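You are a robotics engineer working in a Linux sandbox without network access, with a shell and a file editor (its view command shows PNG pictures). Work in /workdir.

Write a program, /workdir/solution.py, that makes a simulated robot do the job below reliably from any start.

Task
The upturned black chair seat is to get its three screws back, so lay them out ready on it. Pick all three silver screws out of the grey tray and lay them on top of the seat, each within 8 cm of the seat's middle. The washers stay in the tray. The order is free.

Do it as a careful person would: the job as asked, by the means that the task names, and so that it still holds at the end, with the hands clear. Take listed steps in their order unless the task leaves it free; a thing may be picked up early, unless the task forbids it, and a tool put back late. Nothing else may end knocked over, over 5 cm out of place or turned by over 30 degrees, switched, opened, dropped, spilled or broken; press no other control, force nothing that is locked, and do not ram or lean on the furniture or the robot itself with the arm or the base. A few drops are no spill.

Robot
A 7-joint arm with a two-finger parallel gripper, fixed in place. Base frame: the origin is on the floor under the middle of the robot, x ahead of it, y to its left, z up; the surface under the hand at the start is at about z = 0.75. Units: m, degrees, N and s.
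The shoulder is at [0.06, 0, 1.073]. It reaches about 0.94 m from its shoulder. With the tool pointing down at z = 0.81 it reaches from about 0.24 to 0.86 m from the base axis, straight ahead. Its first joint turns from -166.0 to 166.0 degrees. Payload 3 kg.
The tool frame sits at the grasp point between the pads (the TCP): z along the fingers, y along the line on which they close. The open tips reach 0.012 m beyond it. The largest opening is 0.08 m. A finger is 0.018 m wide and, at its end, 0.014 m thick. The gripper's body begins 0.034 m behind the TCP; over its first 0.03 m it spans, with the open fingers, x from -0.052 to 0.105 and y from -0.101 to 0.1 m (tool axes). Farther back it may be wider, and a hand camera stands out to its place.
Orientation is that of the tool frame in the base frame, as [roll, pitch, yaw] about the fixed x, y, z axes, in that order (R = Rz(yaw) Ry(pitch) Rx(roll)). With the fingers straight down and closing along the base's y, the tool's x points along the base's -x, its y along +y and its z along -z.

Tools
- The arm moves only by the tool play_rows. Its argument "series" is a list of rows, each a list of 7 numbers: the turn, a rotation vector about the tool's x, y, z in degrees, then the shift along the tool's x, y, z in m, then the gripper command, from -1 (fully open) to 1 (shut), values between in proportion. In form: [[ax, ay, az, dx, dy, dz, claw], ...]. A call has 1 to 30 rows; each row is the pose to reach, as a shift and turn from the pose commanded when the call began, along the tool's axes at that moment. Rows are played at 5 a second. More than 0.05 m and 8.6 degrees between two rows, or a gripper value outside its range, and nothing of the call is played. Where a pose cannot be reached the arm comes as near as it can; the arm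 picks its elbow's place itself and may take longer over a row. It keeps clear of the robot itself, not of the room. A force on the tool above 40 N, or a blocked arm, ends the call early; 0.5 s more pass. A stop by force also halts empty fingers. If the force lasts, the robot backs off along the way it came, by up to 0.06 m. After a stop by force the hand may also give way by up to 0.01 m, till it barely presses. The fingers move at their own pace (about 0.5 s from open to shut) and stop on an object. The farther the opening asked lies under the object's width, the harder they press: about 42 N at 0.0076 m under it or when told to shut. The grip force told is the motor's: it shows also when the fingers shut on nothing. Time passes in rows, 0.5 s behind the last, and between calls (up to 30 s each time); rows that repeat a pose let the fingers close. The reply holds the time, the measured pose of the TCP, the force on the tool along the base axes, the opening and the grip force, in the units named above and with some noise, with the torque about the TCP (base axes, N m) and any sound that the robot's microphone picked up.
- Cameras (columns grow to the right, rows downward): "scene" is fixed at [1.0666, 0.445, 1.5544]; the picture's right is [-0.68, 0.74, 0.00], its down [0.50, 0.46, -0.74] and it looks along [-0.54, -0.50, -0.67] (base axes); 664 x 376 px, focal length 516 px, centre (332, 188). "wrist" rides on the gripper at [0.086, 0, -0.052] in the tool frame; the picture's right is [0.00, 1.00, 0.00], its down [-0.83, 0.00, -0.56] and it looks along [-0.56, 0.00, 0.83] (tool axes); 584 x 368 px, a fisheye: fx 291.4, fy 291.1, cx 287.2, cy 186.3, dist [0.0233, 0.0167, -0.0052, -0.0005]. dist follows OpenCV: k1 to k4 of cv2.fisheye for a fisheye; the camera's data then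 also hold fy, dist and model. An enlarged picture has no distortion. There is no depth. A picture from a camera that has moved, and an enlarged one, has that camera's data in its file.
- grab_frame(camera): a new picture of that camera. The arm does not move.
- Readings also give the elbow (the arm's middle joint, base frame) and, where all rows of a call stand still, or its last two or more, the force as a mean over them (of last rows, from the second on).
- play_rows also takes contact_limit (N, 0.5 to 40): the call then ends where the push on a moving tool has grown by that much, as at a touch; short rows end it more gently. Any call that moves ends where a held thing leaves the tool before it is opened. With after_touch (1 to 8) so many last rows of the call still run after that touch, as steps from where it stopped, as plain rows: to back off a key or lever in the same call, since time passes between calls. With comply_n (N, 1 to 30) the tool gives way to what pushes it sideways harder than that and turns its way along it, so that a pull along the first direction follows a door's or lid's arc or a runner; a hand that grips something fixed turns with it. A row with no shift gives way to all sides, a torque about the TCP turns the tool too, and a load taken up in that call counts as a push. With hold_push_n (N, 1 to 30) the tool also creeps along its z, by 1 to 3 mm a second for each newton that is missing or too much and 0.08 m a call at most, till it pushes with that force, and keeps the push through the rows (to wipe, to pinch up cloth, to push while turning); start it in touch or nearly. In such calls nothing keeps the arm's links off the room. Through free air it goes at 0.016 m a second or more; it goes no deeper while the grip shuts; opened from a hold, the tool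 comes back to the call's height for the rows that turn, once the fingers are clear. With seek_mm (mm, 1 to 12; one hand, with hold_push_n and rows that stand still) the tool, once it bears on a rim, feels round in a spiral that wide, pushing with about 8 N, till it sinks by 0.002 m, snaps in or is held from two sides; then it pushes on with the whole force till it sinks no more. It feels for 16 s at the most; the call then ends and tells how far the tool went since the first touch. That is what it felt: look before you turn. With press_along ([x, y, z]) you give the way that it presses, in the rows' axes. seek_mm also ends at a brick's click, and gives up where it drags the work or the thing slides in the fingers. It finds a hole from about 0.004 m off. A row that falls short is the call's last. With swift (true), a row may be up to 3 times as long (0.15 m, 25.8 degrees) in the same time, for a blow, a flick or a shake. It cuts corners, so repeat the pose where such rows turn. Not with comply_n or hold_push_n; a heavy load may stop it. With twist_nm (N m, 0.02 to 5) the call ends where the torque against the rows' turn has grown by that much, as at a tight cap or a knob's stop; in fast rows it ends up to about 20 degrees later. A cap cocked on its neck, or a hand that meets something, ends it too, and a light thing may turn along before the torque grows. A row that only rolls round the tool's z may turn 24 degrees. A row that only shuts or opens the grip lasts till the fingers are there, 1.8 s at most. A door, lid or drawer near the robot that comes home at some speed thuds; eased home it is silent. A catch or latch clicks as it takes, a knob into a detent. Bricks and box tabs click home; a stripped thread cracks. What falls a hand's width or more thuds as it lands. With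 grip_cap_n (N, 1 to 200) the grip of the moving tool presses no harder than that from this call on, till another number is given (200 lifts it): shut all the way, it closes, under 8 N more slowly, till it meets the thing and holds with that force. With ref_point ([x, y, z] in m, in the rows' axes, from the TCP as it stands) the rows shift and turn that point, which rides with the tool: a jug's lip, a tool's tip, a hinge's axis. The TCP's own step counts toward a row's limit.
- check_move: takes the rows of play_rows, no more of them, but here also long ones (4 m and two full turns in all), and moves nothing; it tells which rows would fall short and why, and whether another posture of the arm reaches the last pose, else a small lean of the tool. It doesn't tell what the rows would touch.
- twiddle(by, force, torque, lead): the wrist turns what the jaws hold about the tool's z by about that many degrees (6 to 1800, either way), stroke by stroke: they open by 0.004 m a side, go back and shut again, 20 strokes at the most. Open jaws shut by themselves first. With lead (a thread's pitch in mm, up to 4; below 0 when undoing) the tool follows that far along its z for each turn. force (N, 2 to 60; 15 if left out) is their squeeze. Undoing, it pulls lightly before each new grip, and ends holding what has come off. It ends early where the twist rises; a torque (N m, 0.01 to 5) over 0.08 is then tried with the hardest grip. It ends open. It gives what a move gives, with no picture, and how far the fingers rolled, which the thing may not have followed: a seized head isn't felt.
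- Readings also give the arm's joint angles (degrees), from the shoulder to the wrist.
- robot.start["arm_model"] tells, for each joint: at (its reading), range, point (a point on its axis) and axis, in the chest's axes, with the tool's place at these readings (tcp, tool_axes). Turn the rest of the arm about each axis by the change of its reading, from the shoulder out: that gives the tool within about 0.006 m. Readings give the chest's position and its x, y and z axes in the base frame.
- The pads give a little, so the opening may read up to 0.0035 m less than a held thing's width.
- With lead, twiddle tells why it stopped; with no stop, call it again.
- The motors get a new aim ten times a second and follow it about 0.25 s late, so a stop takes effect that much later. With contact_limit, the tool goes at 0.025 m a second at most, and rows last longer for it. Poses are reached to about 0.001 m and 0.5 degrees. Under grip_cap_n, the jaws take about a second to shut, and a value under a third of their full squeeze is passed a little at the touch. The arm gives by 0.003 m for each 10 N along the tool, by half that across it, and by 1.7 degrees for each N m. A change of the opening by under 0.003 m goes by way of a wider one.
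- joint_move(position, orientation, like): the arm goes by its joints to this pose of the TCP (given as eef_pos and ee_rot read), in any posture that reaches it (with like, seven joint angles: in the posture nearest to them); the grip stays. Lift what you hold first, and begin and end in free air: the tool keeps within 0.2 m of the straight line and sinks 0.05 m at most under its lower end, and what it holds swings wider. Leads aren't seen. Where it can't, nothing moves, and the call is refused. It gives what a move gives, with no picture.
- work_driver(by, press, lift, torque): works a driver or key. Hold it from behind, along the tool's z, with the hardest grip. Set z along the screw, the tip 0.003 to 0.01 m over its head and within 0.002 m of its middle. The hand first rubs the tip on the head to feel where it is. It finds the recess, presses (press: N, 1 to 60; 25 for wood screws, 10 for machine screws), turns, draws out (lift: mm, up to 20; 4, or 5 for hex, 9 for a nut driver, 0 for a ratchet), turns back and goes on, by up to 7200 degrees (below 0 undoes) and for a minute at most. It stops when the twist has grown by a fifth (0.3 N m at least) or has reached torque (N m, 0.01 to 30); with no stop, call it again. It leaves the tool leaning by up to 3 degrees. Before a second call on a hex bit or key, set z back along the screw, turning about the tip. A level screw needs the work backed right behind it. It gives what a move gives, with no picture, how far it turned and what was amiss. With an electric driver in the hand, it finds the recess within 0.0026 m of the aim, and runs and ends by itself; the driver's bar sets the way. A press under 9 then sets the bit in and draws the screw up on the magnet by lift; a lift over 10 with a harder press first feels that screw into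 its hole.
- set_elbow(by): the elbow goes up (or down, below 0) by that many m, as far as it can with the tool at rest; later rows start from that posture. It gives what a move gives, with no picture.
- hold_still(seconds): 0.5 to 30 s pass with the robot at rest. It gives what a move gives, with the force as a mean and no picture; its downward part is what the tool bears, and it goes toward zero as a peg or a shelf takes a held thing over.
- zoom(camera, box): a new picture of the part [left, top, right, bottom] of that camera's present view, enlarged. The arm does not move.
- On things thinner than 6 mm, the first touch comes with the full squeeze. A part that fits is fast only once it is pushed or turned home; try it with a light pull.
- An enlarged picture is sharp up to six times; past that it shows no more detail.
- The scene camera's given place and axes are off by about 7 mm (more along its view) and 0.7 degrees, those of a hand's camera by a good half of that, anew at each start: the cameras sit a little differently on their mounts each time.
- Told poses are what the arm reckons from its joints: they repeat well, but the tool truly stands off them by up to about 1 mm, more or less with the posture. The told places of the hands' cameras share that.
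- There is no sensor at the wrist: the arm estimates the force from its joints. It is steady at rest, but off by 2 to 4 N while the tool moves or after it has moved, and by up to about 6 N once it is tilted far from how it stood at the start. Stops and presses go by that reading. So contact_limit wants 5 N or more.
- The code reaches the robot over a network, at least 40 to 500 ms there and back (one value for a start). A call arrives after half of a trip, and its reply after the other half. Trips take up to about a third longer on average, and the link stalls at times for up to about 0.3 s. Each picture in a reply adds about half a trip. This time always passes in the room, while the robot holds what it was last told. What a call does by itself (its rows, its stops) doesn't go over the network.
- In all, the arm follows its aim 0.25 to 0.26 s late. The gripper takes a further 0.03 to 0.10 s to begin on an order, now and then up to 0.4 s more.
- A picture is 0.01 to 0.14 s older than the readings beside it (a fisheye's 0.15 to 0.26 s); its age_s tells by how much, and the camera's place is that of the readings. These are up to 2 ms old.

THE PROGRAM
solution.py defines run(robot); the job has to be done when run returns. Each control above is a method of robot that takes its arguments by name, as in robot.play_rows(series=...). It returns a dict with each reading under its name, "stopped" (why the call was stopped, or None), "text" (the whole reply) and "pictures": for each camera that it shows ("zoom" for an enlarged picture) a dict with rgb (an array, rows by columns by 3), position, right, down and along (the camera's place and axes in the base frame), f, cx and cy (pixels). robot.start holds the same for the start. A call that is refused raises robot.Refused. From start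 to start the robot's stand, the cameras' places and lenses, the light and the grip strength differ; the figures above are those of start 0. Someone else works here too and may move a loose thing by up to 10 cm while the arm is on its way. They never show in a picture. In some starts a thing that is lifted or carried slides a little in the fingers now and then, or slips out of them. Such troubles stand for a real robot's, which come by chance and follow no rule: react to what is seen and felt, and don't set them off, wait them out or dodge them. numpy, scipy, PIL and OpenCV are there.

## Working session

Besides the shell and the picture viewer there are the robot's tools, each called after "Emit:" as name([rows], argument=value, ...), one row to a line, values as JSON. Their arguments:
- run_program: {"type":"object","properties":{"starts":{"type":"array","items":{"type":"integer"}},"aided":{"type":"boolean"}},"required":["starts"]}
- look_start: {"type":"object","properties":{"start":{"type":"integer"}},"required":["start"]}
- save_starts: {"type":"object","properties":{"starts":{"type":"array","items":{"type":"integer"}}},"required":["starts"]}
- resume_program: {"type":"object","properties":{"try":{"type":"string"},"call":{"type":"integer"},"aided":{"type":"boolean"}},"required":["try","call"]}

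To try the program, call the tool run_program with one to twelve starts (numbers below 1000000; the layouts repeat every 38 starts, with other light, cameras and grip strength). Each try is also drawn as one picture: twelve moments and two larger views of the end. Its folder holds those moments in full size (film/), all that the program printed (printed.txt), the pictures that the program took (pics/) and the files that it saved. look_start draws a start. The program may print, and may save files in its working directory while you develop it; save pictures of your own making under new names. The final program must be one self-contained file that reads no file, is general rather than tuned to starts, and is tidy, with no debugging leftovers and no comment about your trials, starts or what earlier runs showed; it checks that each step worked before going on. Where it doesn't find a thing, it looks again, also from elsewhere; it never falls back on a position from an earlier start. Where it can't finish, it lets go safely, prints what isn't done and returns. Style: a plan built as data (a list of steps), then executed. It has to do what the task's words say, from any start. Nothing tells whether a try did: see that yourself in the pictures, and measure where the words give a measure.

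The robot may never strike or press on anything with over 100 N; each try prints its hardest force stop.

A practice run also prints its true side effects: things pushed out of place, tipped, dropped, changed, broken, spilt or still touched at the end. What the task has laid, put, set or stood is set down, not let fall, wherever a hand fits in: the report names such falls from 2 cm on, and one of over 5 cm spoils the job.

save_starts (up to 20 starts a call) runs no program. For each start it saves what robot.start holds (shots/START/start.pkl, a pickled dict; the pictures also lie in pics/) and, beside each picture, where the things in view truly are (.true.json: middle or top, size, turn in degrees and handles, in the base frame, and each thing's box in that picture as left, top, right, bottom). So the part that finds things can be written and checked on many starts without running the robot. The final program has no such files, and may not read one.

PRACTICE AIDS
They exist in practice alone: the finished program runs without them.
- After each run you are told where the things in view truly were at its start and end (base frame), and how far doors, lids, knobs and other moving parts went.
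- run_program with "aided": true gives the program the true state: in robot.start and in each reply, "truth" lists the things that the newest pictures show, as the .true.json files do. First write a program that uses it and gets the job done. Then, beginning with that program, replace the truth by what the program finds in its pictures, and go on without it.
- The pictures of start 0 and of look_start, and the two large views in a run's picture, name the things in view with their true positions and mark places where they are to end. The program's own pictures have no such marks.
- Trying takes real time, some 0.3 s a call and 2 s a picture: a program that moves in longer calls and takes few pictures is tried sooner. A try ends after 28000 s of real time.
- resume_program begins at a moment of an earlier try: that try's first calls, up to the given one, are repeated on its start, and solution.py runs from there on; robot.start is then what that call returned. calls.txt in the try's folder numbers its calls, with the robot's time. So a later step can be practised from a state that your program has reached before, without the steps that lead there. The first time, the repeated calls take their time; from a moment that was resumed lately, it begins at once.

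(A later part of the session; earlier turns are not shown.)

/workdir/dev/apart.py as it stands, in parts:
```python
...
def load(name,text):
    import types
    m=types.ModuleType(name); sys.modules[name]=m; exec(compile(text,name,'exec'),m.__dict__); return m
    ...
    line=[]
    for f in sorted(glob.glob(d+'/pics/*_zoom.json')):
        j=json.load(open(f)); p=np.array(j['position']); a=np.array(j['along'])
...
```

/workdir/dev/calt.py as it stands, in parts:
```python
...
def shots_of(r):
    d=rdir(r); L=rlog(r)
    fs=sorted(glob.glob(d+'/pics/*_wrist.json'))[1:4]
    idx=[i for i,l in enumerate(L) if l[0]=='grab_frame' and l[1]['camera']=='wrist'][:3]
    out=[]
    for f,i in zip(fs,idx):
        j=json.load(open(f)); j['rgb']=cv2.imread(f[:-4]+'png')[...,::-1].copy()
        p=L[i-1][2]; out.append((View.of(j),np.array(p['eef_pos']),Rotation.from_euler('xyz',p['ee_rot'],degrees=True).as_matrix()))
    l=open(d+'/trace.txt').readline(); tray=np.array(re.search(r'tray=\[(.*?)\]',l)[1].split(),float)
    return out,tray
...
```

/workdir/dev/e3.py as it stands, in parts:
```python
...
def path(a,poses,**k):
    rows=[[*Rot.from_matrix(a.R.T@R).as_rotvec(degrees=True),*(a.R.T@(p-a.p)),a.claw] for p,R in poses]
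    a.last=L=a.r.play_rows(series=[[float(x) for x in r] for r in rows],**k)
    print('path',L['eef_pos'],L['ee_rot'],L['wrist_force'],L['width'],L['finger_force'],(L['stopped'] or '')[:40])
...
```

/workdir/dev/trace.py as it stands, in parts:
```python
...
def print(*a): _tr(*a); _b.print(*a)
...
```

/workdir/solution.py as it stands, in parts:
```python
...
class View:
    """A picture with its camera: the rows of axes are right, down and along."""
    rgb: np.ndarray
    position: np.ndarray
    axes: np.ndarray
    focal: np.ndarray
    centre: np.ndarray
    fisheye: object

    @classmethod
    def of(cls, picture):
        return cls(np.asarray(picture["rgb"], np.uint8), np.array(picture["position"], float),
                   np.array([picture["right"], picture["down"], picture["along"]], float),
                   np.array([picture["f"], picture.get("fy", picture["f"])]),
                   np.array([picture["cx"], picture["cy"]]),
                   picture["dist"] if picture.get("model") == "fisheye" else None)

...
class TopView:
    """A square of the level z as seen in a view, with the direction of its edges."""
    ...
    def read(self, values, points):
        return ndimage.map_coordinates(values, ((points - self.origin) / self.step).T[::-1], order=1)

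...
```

Emit:
run_program(starts=[20417,73105,148862,231940,305513,419278,502731,587046,664399,751820,838157,926604], aided=false)

```text
start 20417: the program ran to its end; ended at 175 s after 101 calls; force stops 0; side effects: none; picture: runs/024_start20417/film.png
truly, at the start (base frame, m): screw middle [0.475, 0.305, 0.775], turned -90.0 degrees; chair seat centre top [0.843, -0.033, 0.83], turned -90.0 degrees; screw middle [0.495, 0.305, 0.775], turned -90.0 degrees; screw middle [0.515, 0.295, 0.775], turned -90.0 degrees; washer middle [0.458, 0.296, 0.763], turned -30.0 degrees; screw tray middle [0.5, 0.3, 0.77], turned -90.0 degrees; washer middle [0.526, 0.303, 0.763], turned -70.0 degrees; washer middle [0.543, 0.289, 0.763], turned -50.0 degrees; cross-head screwdriver middle [0.666, 0.35, 0.764], turned -95.0 degrees
truly, at the end (base frame, m): screw middle [0.82, -0.057, 0.834], turned -97.0 degrees; chair seat centre top [0.843, -0.033, 0.83], turned -90.0 degrees; screw middle [0.822, -0.021, 0.834], turned -86.0 degrees; screw middle [0.821, 0.015, 0.834], turned -93.0 degrees; chair seat middle [0.828, -0.018, 0.79], turned -90.0 degrees; flat screwdriver middle [0.818, -0.292, 0.764], turned 6.0 degrees
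truly, parts that move: rocking housing turns from 0 (shut) to 12 (open) degrees: -0 at the start, -0 to -0 on the way, -0 at the end; tension knob turns from 0 (shut) to 2160 (open) degrees: 720 at the start, 720 to 720 on the way, 720 at the end
3 screws lie on the seat, 4.3, 0.8, 3.0 cm from its middle.

start 73105: the program ran to its end; ended at 181 s after 101 calls; force stops 0; side effects: none; picture: runs/024_start73105/film.png
truly, at the start (base frame, m): screw middle [0.475, 0.305, 0.775], turned -90.0 degrees; chair seat centre top [0.843, -0.033, 0.83], turned -90.0 degrees; screw middle [0.495, 0.305, 0.775], turned -90.0 degrees; screw middle [0.515, 0.295, 0.775], turned -90.0 degrees
truly, at the end (base frame, m): screw middle [0.82, 0.018, 0.834], turned -98.0 degrees; chair seat centre top [0.843, -0.033, 0.83], turned -90.0 degrees; screw middle [0.821, -0.052, 0.834], turned -99.0 degrees; screw middle [0.82, -0.017, 0.834], turned -93.0 degrees; chair seat middle [0.828, -0.018, 0.79], turned -90.0 degrees; flat screwdriver middle [0.818, -0.292, 0.764], turned 6.0 degrees
truly, parts that move: rocking housing turns from 0 (shut) to 12 (open) degrees: -0 at the start, -0 to -0 on the way, -0 at the end; tension knob turns from 0 (shut) to 2160 (open) degrees: 720 at the start, 720 to 720 on the way, 720 at the end
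3 screws lie on the seat, 3.8, 0.8, 3.2 cm from its middle.

start 148862: the program ran to its end; ended at 175 s after 98 calls; force stops 0; side effects: none; picture: runs/024_start148862/film.png
truly, at the start (base frame, m): screw middle [0.425, 0.305, 0.775], turned -90.0 degrees; chair seat centre top [0.793, -0.033, 0.83], turned -90.0 degrees; screw middle [0.445, 0.305, 0.775], turned -90.0 degrees; screw middle [0.465, 0.295, 0.775], turned -90.0 degrees; chair seat middle [0.778, -0.018, 0.79], turned -90.0 degrees; flat screwdriver middle [0.768, -0.292, 0.764], turned 6.0 degrees; gas lift column middle [0.796, -0.484, 1.078], slid to 0.1 (shut 0.0, open 0.1)
truly, at the end (base frame, m): screw middle [0.773, -0.019, 0.834], turned -81.0 degrees; chair seat centre top [0.793, -0.033, 0.83], turned -90.0 degrees; screw middle [0.772, -0.055, 0.834], turned -92.0 degrees; screw middle [0.772, 0.014, 0.834], turned -89.0 degrees; chair seat middle [0.778, -0.018, 0.79], turned -90.0 degrees; flat screwdriver middle [0.768, -0.292, 0.764], turned 6.0 degrees
truly, parts that move: gas lift column slides from 0 (shut) to 100 (open) mm: 100 at the start, 100 to 100 on the way, 100 at the end; rocking housing turns from 0 (shut) to 12 (open) degrees: -0 at the start, -0 to -0 on the way, -0 at the end; tension knob turns from 0 (shut) to 2160 (open) degrees: 720 at the start, 720 to 720 on the way, 720 at the end
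3 screws lie on the seat, 3.9, 0.5, 3.0 cm from its middle.

start 231940: the program ran to its end; ended at 172 s after 98 calls; force stops 0; side effects: none; picture: runs/024_start231940/film.png
truly, at the start (base frame, m): screw middle [0.475, 0.355, 0.775], turned -90.0 degrees; chair seat centre top [0.843, 0.017, 0.83], turned -90.0 degrees; screw middle [0.495, 0.355, 0.775], turned -90.0 degrees; screw middle [0.515, 0.345, 0.775], turned -90.0 degrees; washer middle [0.458, 0.346, 0.763], turned -30.0 degrees; screw tray middle [0.5, 0.35, 0.77], turned -90.0 degrees; washer middle [0.543, 0.339, 0.763], turned -50.0 degrees; washer middle [0.526, 0.353, 0.763], turned -70.0 degrees
truly, at the end (base frame, m): screw middle [0.819, 0.065, 0.834], turned -102.0 degrees; chair seat centre top [0.843, 0.017, 0.83], turned -90.0 degrees; screw middle [0.821, -0.01, 0.834], turned -96.0 degrees; screw middle [0.823, 0.032, 0.834], turned -86.0 degrees; chair seat middle [0.828, 0.032, 0.79], turned -90.0 degrees; flat screwdriver middle [0.818, -0.242, 0.764], turned 6.0 degrees
truly, parts that move: rocking housing turns from 0 (shut) to 12 (open) degrees: -0 at the start, -0 to -0 on the way, -0 at the end; tension knob turns from 0 (shut) to 2160 (open) degrees: 720 at the start, 720 to 720 on the way, 720 at the end
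3 screws lie on the seat, 4.5, 0.5, 3.2 cm from its middle.

start 305513: the program ran to its end; ended at 181 s after 98 calls; force stops 0; side effects: none; picture: runs/024_start305513/film.png
truly, at the start (base frame, m): screw middle [0.475, 0.305, 0.775], turned -90.0 degrees; chair seat centre top [0.843, -0.033, 0.83], turned -90.0 degrees; screw middle [0.495, 0.305, 0.775], turned -90.0 degrees; screw middle [0.515, 0.295, 0.775], turned -90.0 degrees
truly, at the end (base frame, m): screw middle [0.823, 0.014, 0.834], turned -98.0 degrees; chair seat centre top [0.843, -0.033, 0.83], turned -90.0 degrees; screw middle [0.822, -0.057, 0.834], turned -88.0 degrees; screw middle [0.821, -0.021, 0.834], turned -88.0 degrees; chair seat middle [0.828, -0.018, 0.79], turned -90.0 degrees; flat screwdriver middle [0.818, -0.292, 0.764], turned 6.0 degrees
truly, parts that move: rocking housing turns from 0 (shut) to 12 (open) degrees: -0 at the start, -0 to -0 on the way, -0 at the end; tension knob turns from 0 (shut) to 2160 (open) degrees: 720 at the start, 720 to 720 on the way, 720 at the end
3 screws lie on the seat, 4.2, 0.6, 3.0 cm from its middle.

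start 419278: the program ran to its end; ended at 171 s after 98 calls; force stops 0; side effects: none; picture: runs/024_start419278/film.png
truly, at the start (base frame, m): screw middle [0.475, 0.355, 0.775], turned -90.0 degrees; chair seat centre top [0.843, 0.017, 0.83], turned -90.0 degrees; screw middle [0.495, 0.355, 0.775], turned -90.0 degrees; screw middle [0.515, 0.345, 0.775], turned -90.0 degrees; washer middle [0.458, 0.346, 0.763], turned -30.0 degrees; screw tray middle [0.5, 0.35, 0.77], turned -90.0 degrees; washer middle [0.526, 0.353, 0.763], turned -70.0 degrees; washer middle [0.543, 0.339, 0.763], turned -50.0 degrees
truly, at the end (base frame, m): screw middle [0.821, 0.031, 0.834], turned -82.0 degrees; chair seat centre top [0.843, 0.017, 0.83], turned -90.0 degrees; screw middle [0.82, -0.007, 0.834], turned -74.0 degrees; screw middle [0.823, 0.065, 0.834], turned -82.0 degrees; chair seat middle [0.828, 0.032, 0.79], turned -90.0 degrees; flat screwdriver middle [0.818, -0.242, 0.764], turned 6.0 degrees
truly, parts that move: rocking housing turns from 0 (shut) to 12 (open) degrees: -0 at the start, -0 to -0 on the way, -0 at the end; tension knob turns from 0 (shut) to 2160 (open) degrees: 720 at the start, 720 to 720 on the way, 720 at the end
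3 screws lie on the seat, 4.2, 0.7, 3.2 cm from its middle.

start 502731: the program ran to its end; ended at 175 s after 98 calls; force stops 0; side effects: none; picture: runs/024_start502731/film.png
truly, at the start (base frame, m): screw middle [0.475, 0.305, 0.775], turned -90.0 degrees; chair seat centre top [0.843, -0.033, 0.83], turned -90.0 degrees; screw middle [0.495, 0.305, 0.775], turned -90.0 degrees; screw middle [0.515, 0.295, 0.775], turned -90.0 degrees; washer middle [0.458, 0.296, 0.763], turned -30.0 degrees; screw tray middle [0.5, 0.3, 0.77], turned -90.0 degrees; washer middle [0.526, 0.303, 0.763], turned -70.0 degrees; washer middle [0.543, 0.289, 0.763], turned -50.0 degrees
truly, at the end (base frame, m): screw middle [0.821, -0.024, 0.834], turned -91.0 degrees; chair seat centre top [0.843, -0.033, 0.83], turned -90.0 degrees; screw middle [0.822, -0.058, 0.834], turned -89.0 degrees; screw middle [0.824, 0.013, 0.834], turned -93.0 degrees; chair seat middle [0.828, -0.018, 0.79], turned -90.0 degrees; flat screwdriver middle [0.818, -0.292, 0.764], turned 6.0 degrees
truly, parts that move: rocking housing turns from 0 (shut) to 12 (open) degrees: -0 at the start, -0 to -0 on the way, -0 at the end; tension knob turns from 0 (shut) to 2160 (open) degrees: 720 at the start, 720 to 720 on the way, 720 at the end
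3 screws lie on the seat, 4.1, 0.9, 3.0 cm from its middle.

start 587046: the program ran to its end; ended at 193 s after 101 calls; force stops 0; side effects: none; picture: runs/024_start587046/film.png
truly, at the start (base frame, m): screw middle [0.475, 0.355, 0.775], turned -90.0 degrees; chair seat centre top [0.843, 0.017, 0.83], turned -90.0 degrees; screw middle [0.495, 0.355, 0.775], turned -90.0 degrees; screw middle [0.515, 0.345, 0.775], turned -90.0 degrees; washer middle [0.458, 0.346, 0.763], turned -30.0 degrees; screw tray middle [0.5, 0.35, 0.77], turned -90.0 degrees; washer middle [0.543, 0.339, 0.763], turned -50.0 degrees; washer middle [0.526, 0.353, 0.763], turned -70.0 degrees
truly, at the end (base frame, m): screw middle [0.82, 0.065, 0.834], turned -99.0 degrees; chair seat centre top [0.843, 0.017, 0.83], turned -90.0 degrees; screw middle [0.821, -0.005, 0.834], turned -93.0 degrees; screw middle [0.823, 0.029, 0.834], turned -91.0 degrees; chair seat middle [0.828, 0.032, 0.79], turned -90.0 degrees; flat screwdriver middle [0.818, -0.242, 0.764], turned 6.0 degrees
truly, parts that move: rocking housing turns from 0 (shut) to 12 (open) degrees: -0 at the start, -0 to -0 on the way, -0 at the end; tension knob turns from 0 (shut) to 2160 (open) degrees: 720 at the start, 720 to 720 on the way, 720 at the end
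3 screws lie on the seat, 4.0, 0.6, 3.0 cm from its middle.

start 664399: the program ran to its end; ended at 183 s after 98 calls; force stops 0; side effects: none; picture: runs/024_start664399/film.png
truly, at the start (base frame, m): screw middle [0.475, 0.305, 0.775], turned -90.0 degrees; chair seat centre top [0.843, -0.033, 0.83], turned -90.0 degrees; screw middle [0.495, 0.305, 0.775], turned -90.0 degrees; screw middle [0.515, 0.295, 0.775], turned -90.0 degrees; chair seat middle [0.828, -0.018, 0.79], turned -90.0 degrees
truly, at the end (base frame, m): screw middle [0.821, -0.021, 0.834], turned -89.0 degrees; chair seat centre top [0.843, -0.033, 0.83], turned -90.0 degrees; screw middle [0.821, -0.055, 0.834], turned -91.0 degrees; screw middle [0.821, 0.014, 0.834], turned -89.0 degrees; chair seat middle [0.828, -0.018, 0.79], turned -90.0 degrees; flat screwdriver middle [0.818, -0.292, 0.764], turned 6.0 degrees
truly, parts that move: rocking housing turns from 0 (shut) to 12 (open) degrees: -0 at the start, -0 to -0 on the way, -0 at the end; tension knob turns from 0 (shut) to 2160 (open) degrees: 720 at the start, 720 to 720 on the way, 720 at the end
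3 screws lie on the seat, 3.9, 0.6, 3.1 cm from its middle.

start 751820: the program ran to its end; ended at 178 s after 98 calls; force stops 0; side effects: none; picture: runs/024_start751820/film.png
truly, at the start (base frame, m): screw middle [0.475, 0.355, 0.775], turned -90.0 degrees; chair seat centre top [0.843, 0.017, 0.83], turned -90.0 degrees; screw middle [0.495, 0.355, 0.775], turned -90.0 degrees; screw middle [0.515, 0.345, 0.775], turned -90.0 degrees; flat screwdriver middle [0.818, -0.242, 0.764], turned 6.0 degrees; chair seat middle [0.828, 0.032, 0.79], turned -90.0 degrees
truly, at the end (base frame, m): screw middle [0.823, 0.067, 0.834], turned -86.0 degrees; chair seat centre top [0.843, 0.017, 0.83], turned -90.0 degrees; screw middle [0.825, -0.004, 0.834], turned -101.0 degrees; screw middle [0.824, 0.032, 0.834], turned -90.0 degrees; chair seat middle [0.828, 0.032, 0.79], turned -90.0 degrees; flat screwdriver middle [0.818, -0.242, 0.764], turned 6.0 degrees
truly, parts that move: rocking housing turns from 0 (shut) to 12 (open) degrees: -0 at the start, -0 to -0 on the way, -0 at the end; tension knob turns from 0 (shut) to 2160 (open) degrees: 720 at the start, 720 to 720 on the way, 720 at the end
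3 screws lie on the seat, 3.9, 0.5, 3.2 cm from its middle.

start 838157: the program ran to its end; ended at 189 s after 98 calls; force stops 0; side effects: none; picture: runs/024_start838157/film.png
truly, at the start (base frame, m): screw middle [0.475, 0.305, 0.775], turned -90.0 degrees; chair seat centre top [0.843, -0.033, 0.83], turned -90.0 degrees; screw middle [0.495, 0.305, 0.775], turned -90.0 degrees; screw middle [0.515, 0.295, 0.775], turned -90.0 degrees; washer middle [0.458, 0.296, 0.763], turned -30.0 degrees; screw tray middle [0.5, 0.3, 0.77], turned -90.0 degrees; washer middle [0.526, 0.303, 0.763], turned -70.0 degrees; washer middle [0.543, 0.289, 0.763], turned -50.0 degrees; cross-head screwdriver middle [0.666, 0.35, 0.764], turned -95.0 degrees
truly, at the end (base frame, m): screw middle [0.821, -0.056, 0.834], turned -87.0 degrees; chair seat centre top [0.843, -0.033, 0.83], turned -90.0 degrees; screw middle [0.822, -0.02, 0.834], turned -85.0 degrees; screw middle [0.823, 0.014, 0.834], turned -88.0 degrees; chair seat middle [0.828, -0.018, 0.79], turned -90.0 degrees; flat screwdriver middle [0.818, -0.292, 0.764], turned 6.0 degrees
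truly, parts that move: rocking housing turns from 0 (shut) to 12 (open) degrees: -0 at the start, -0 to -0 on the way, -0 at the end; tension knob turns from 0 (shut) to 2160 (open) degrees: 720 at the start, 720 to 720 on the way, 720 at the end
3 screws lie on the seat, 4.0, 0.5, 3.2 cm from its middle.

start 926604: the program ran to its end; ended at 209 s after 104 calls; force stops 0; side effects: none; picture: runs/024_start926604/film.png
truly, at the start (base frame, m): screw middle [0.425, 0.255, 0.775], turned -90.0 degrees; chair seat centre top [0.793, -0.083, 0.83], turned -90.0 degrees; screw middle [0.445, 0.255, 0.775], turned -90.0 degrees; screw middle [0.465, 0.245, 0.775], turned -90.0 degrees; washer middle [0.408, 0.246, 0.763], turned -30.0 degrees; screw tray middle [0.45, 0.25, 0.77], turned -90.0 degrees; washer middle [0.476, 0.253, 0.763], turned -70.0 degrees; washer middle [0.493, 0.239, 0.763], turned -50.0 degrees
truly, at the end (base frame, m): screw middle [0.777, -0.107, 0.834], turned -93.0 degrees; chair seat centre top [0.793, -0.083, 0.83], turned -90.0 degrees; screw middle [0.774, -0.071, 0.834], turned -84.0 degrees; screw middle [0.773, -0.035, 0.834], turned -85.0 degrees; chair seat middle [0.778, -0.068, 0.79], turned -90.0 degrees; flat screwdriver middle [0.768, -0.342, 0.764], turned 6.0 degrees; washer middle [0.767, 0.217, 0.751], turned -90.0 degrees
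truly, parts that move: rocking housing turns from 0 (shut) to 12 (open) degrees: -0 at the start, -0 to -0 on the way, -0 at the end; tension knob turns from 0 (shut) to 2160 (open) degrees: 720 at the start, 720 to 720 on the way, 720 at the end
3 screws lie on the seat, 4.0, 0.6, 3.3 cm from its middle.
```

View /workdir/runs/024_start926604/film.png

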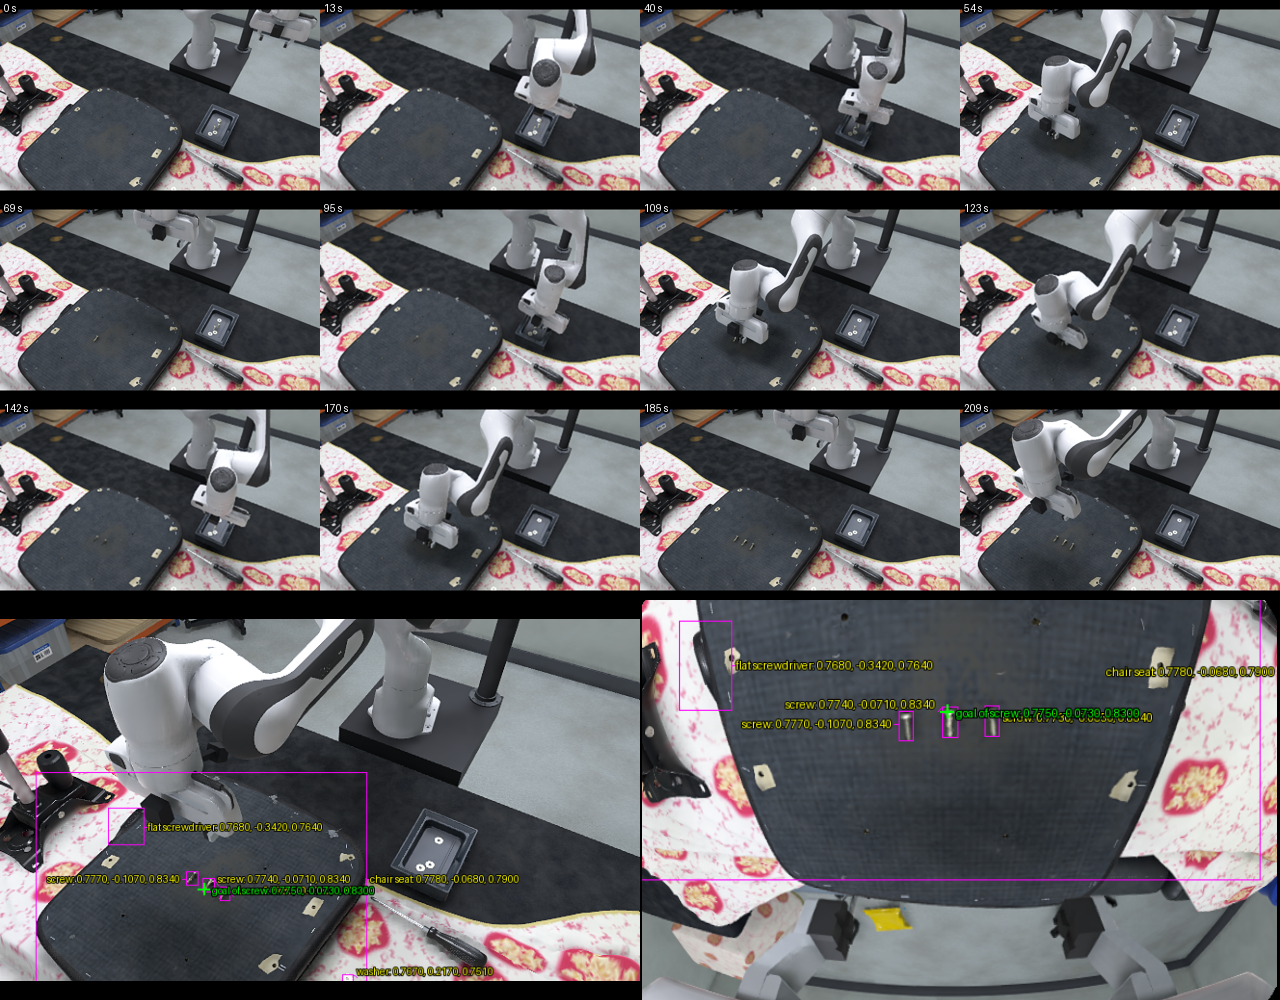

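```bash
cd /workdir && cat > dev/wcheck.py <<'EOF'
import sys, json, glob, numpy as np, cv2
sys.path.insert(0,'/workdir'); sys.dont_write_bytecode=True
from solution import *
d='/workdir/runs/024_start926604/pics/'
def view(f):
    j=json.load(open(f)); j['rgb']=cv2.imread(f[:-4]+'png')[...,::-1].copy(); return View.of(j)
def tile(f,c,z,txt):
    t=TopView(view(f),np.array(c),z,0.09,0.0005); im=(t.image**1.6*255).astype(np.uint8)[::-1].copy()
    cv2.putText(im,txt,(3,14),0,0.5,(255,255,0)); return im
wr=sorted(glob.glob(d+'*_wrist.json')); zs=sorted(glob.glob(d+'*_zoom.json'))
def hit(f):
    j=json.load(open(f)); p=np.array(j['position']); a=np.array(j['along']); return p[:2]+a[:2]*(0.762-p[2])/a[2], p[2]
tz=[f for f in zs if np.linalg.norm(hit(f)[0]-[0.45,0.25])<0.05 and hit(f)[1]>0.92]
ov=[f for f in wr[1:] if hit(f)[1]>1.15]
ims=[tile(ov[0],(0.767,0.217),0.751,'table, before first pick'),tile(ov[-1],(0.767,0.217),0.751,'table, end'),
     tile(tz[0],(0.45,0.25),0.764,'tray, before first pick'),tile(tz[-1],(0.45,0.25),0.764,'tray, end')]
cv2.imwrite('/workdir/v/w926604.png',np.hstack(ims)[...,::-1]); print(ov[0],ov[-1],tz[0],tz[-1])
EOF
python dev/wcheck.py; cat runs/024_*/printed.txt; cmp solution.py dev/final_v1.py && echo unchanged
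```

```text
/workdir/runs/024_start926604/pics/011_wrist.json /workdir/runs/024_start926604/pics/120_wrist.json /workdir/runs/024_start926604/pics/015_zoom.json /workdir/runs/024_start926604/pics/118_zoom.json
3 screws lie on the seat, 3.9, 0.5, 3.0 cm from its middle.
3 screws lie on the seat, 4.3, 0.8, 3.0 cm from its middle.
3 screws lie on the seat, 4.5, 0.5, 3.2 cm from its middle.
3 screws lie on the seat, 4.2, 0.6, 3.0 cm from its middle.
3 screws lie on the seat, 4.2, 0.7, 3.2 cm from its middle.
3 screws lie on the seat, 4.1, 0.9, 3.0 cm from its middle.
3 screws lie on the seat, 4.0, 0.6, 3.0 cm from its middle.
3 screws lie on the seat, 3.9, 0.6, 3.1 cm from its middle.
3 screws lie on the seat, 3.8, 0.8, 3.2 cm from its middle.
3 screws lie on the seat, 3.9, 0.5, 3.2 cm from its middle.
3 screws lie on the seat, 4.0, 0.5, 3.2 cm from its middle.
3 screws lie on the seat, 4.0, 0.6, 3.3 cm from its middle.
unchanged
```

View /workdir/v/w926604.png

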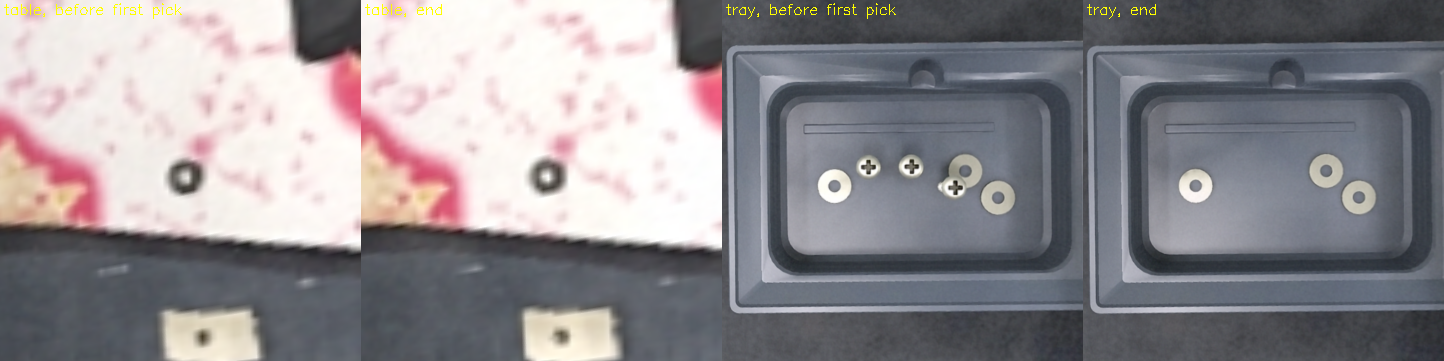

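```bash
cd /workdir && python - <<'EOF'
import glob, json, numpy as np
for d in sorted(glob.glob('runs/02[24]_*')):
    seat=tray=0
    for f in glob.glob(d+'/pics/*_zoom.json'):
        j=json.load(open(f)); p=np.array(j['position']); a=np.array(j['along'])
        hit=p[:2]+a[:2]*(0.8-p[2])/a[2]
        if hit[0]>0.68: seat+=1
        else: tray+=1
    calls=[l.split()[-1] for l in open(d+'/calls.txt') if l.strip()]
    print(d[5:],'seat looks',seat,'tray looks',tray,'calls',len(calls),'setbacks',open(d+'/printed.txt').read().count('Setback'))
EOF
ls -d __pycache__ 2>/dev/null; grep -nE "open\(|truth|pickle|np\.load|imread" solution.py
```

```text
022_start1001 seat looks 4 tray looks 7 calls 98 setbacks 0
022_start1002 seat looks 4 tray looks 7 calls 98 setbacks 0
022_start1003 seat looks 4 tray looks 7 calls 98 setbacks 0
022_start1004 seat looks 4 tray looks 7 calls 98 setbacks 0
022_start1005 seat looks 4 tray looks 7 calls 98 setbacks 0
022_start1006 seat looks 4 tray looks 7 calls 98 setbacks 0
022_start1007 seat looks 4 tray looks 7 calls 98 setbacks 0
022_start1008 seat looks 4 tray looks 7 calls 98 setbacks 0
022_start1009 seat looks 4 tray looks 7 calls 98 setbacks 0
022_start1010 seat looks 8 tray looks 7 calls 110 setbacks 0
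022_start1011 seat looks 4 tray looks 7 calls 98 setbacks 0
022_start1012 seat looks 4 tray looks 7 calls 98 setbacks 0
024_start148862 seat looks 4 tray looks 7 calls 98 setbacks 0
024_start20417 seat looks 5 tray looks 7 calls 101 setbacks 0
024_start231940 seat looks 4 tray looks 7 calls 98 setbacks 0
024_start305513 seat looks 4 tray looks 7 calls 98 setbacks 0
024_start419278 seat looks 4 tray looks 7 calls 98 setbacks 0
024_start502731 seat looks 4 tray looks 7 calls 98 setbacks 0
024_start587046 seat looks 5 tray looks 7 calls 101 setbacks 0
024_start664399 seat looks 4 tray looks 7 calls 98 setbacks 0
024_start73105 seat looks 5 tray looks 7 calls 101 setbacks 0
024_start751820 seat looks 4 tray looks 7 calls 98 setbacks 0
024_start838157 seat looks 4 tray looks 7 calls 98 setbacks 0
024_start926604 seat looks 4 tray looks 7 calls 104 setbacks 0
564:    def travel_open(self, goal):
909:                self.arm.travel_open(Pose(at_height(turned([0.45, 0], way), OVERVIEW_Z), way, 10))
921:            self.arm.travel_open(Pose(at_height(self.tray.xy + [ahead, 0], SEAT_Z + 0.11), yaw + turn, pitch))
931:            self.arm.travel_open(Pose(at_height(between - turned([back, 0], way), OVERVIEW_Z), way, 10))
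958:        self.arm.travel_open(pose)
1159:        self.arm.travel_open(self.arm.pose.at(max(self.arm.pose.position[2], SEAT_Z + 0.2)))
```

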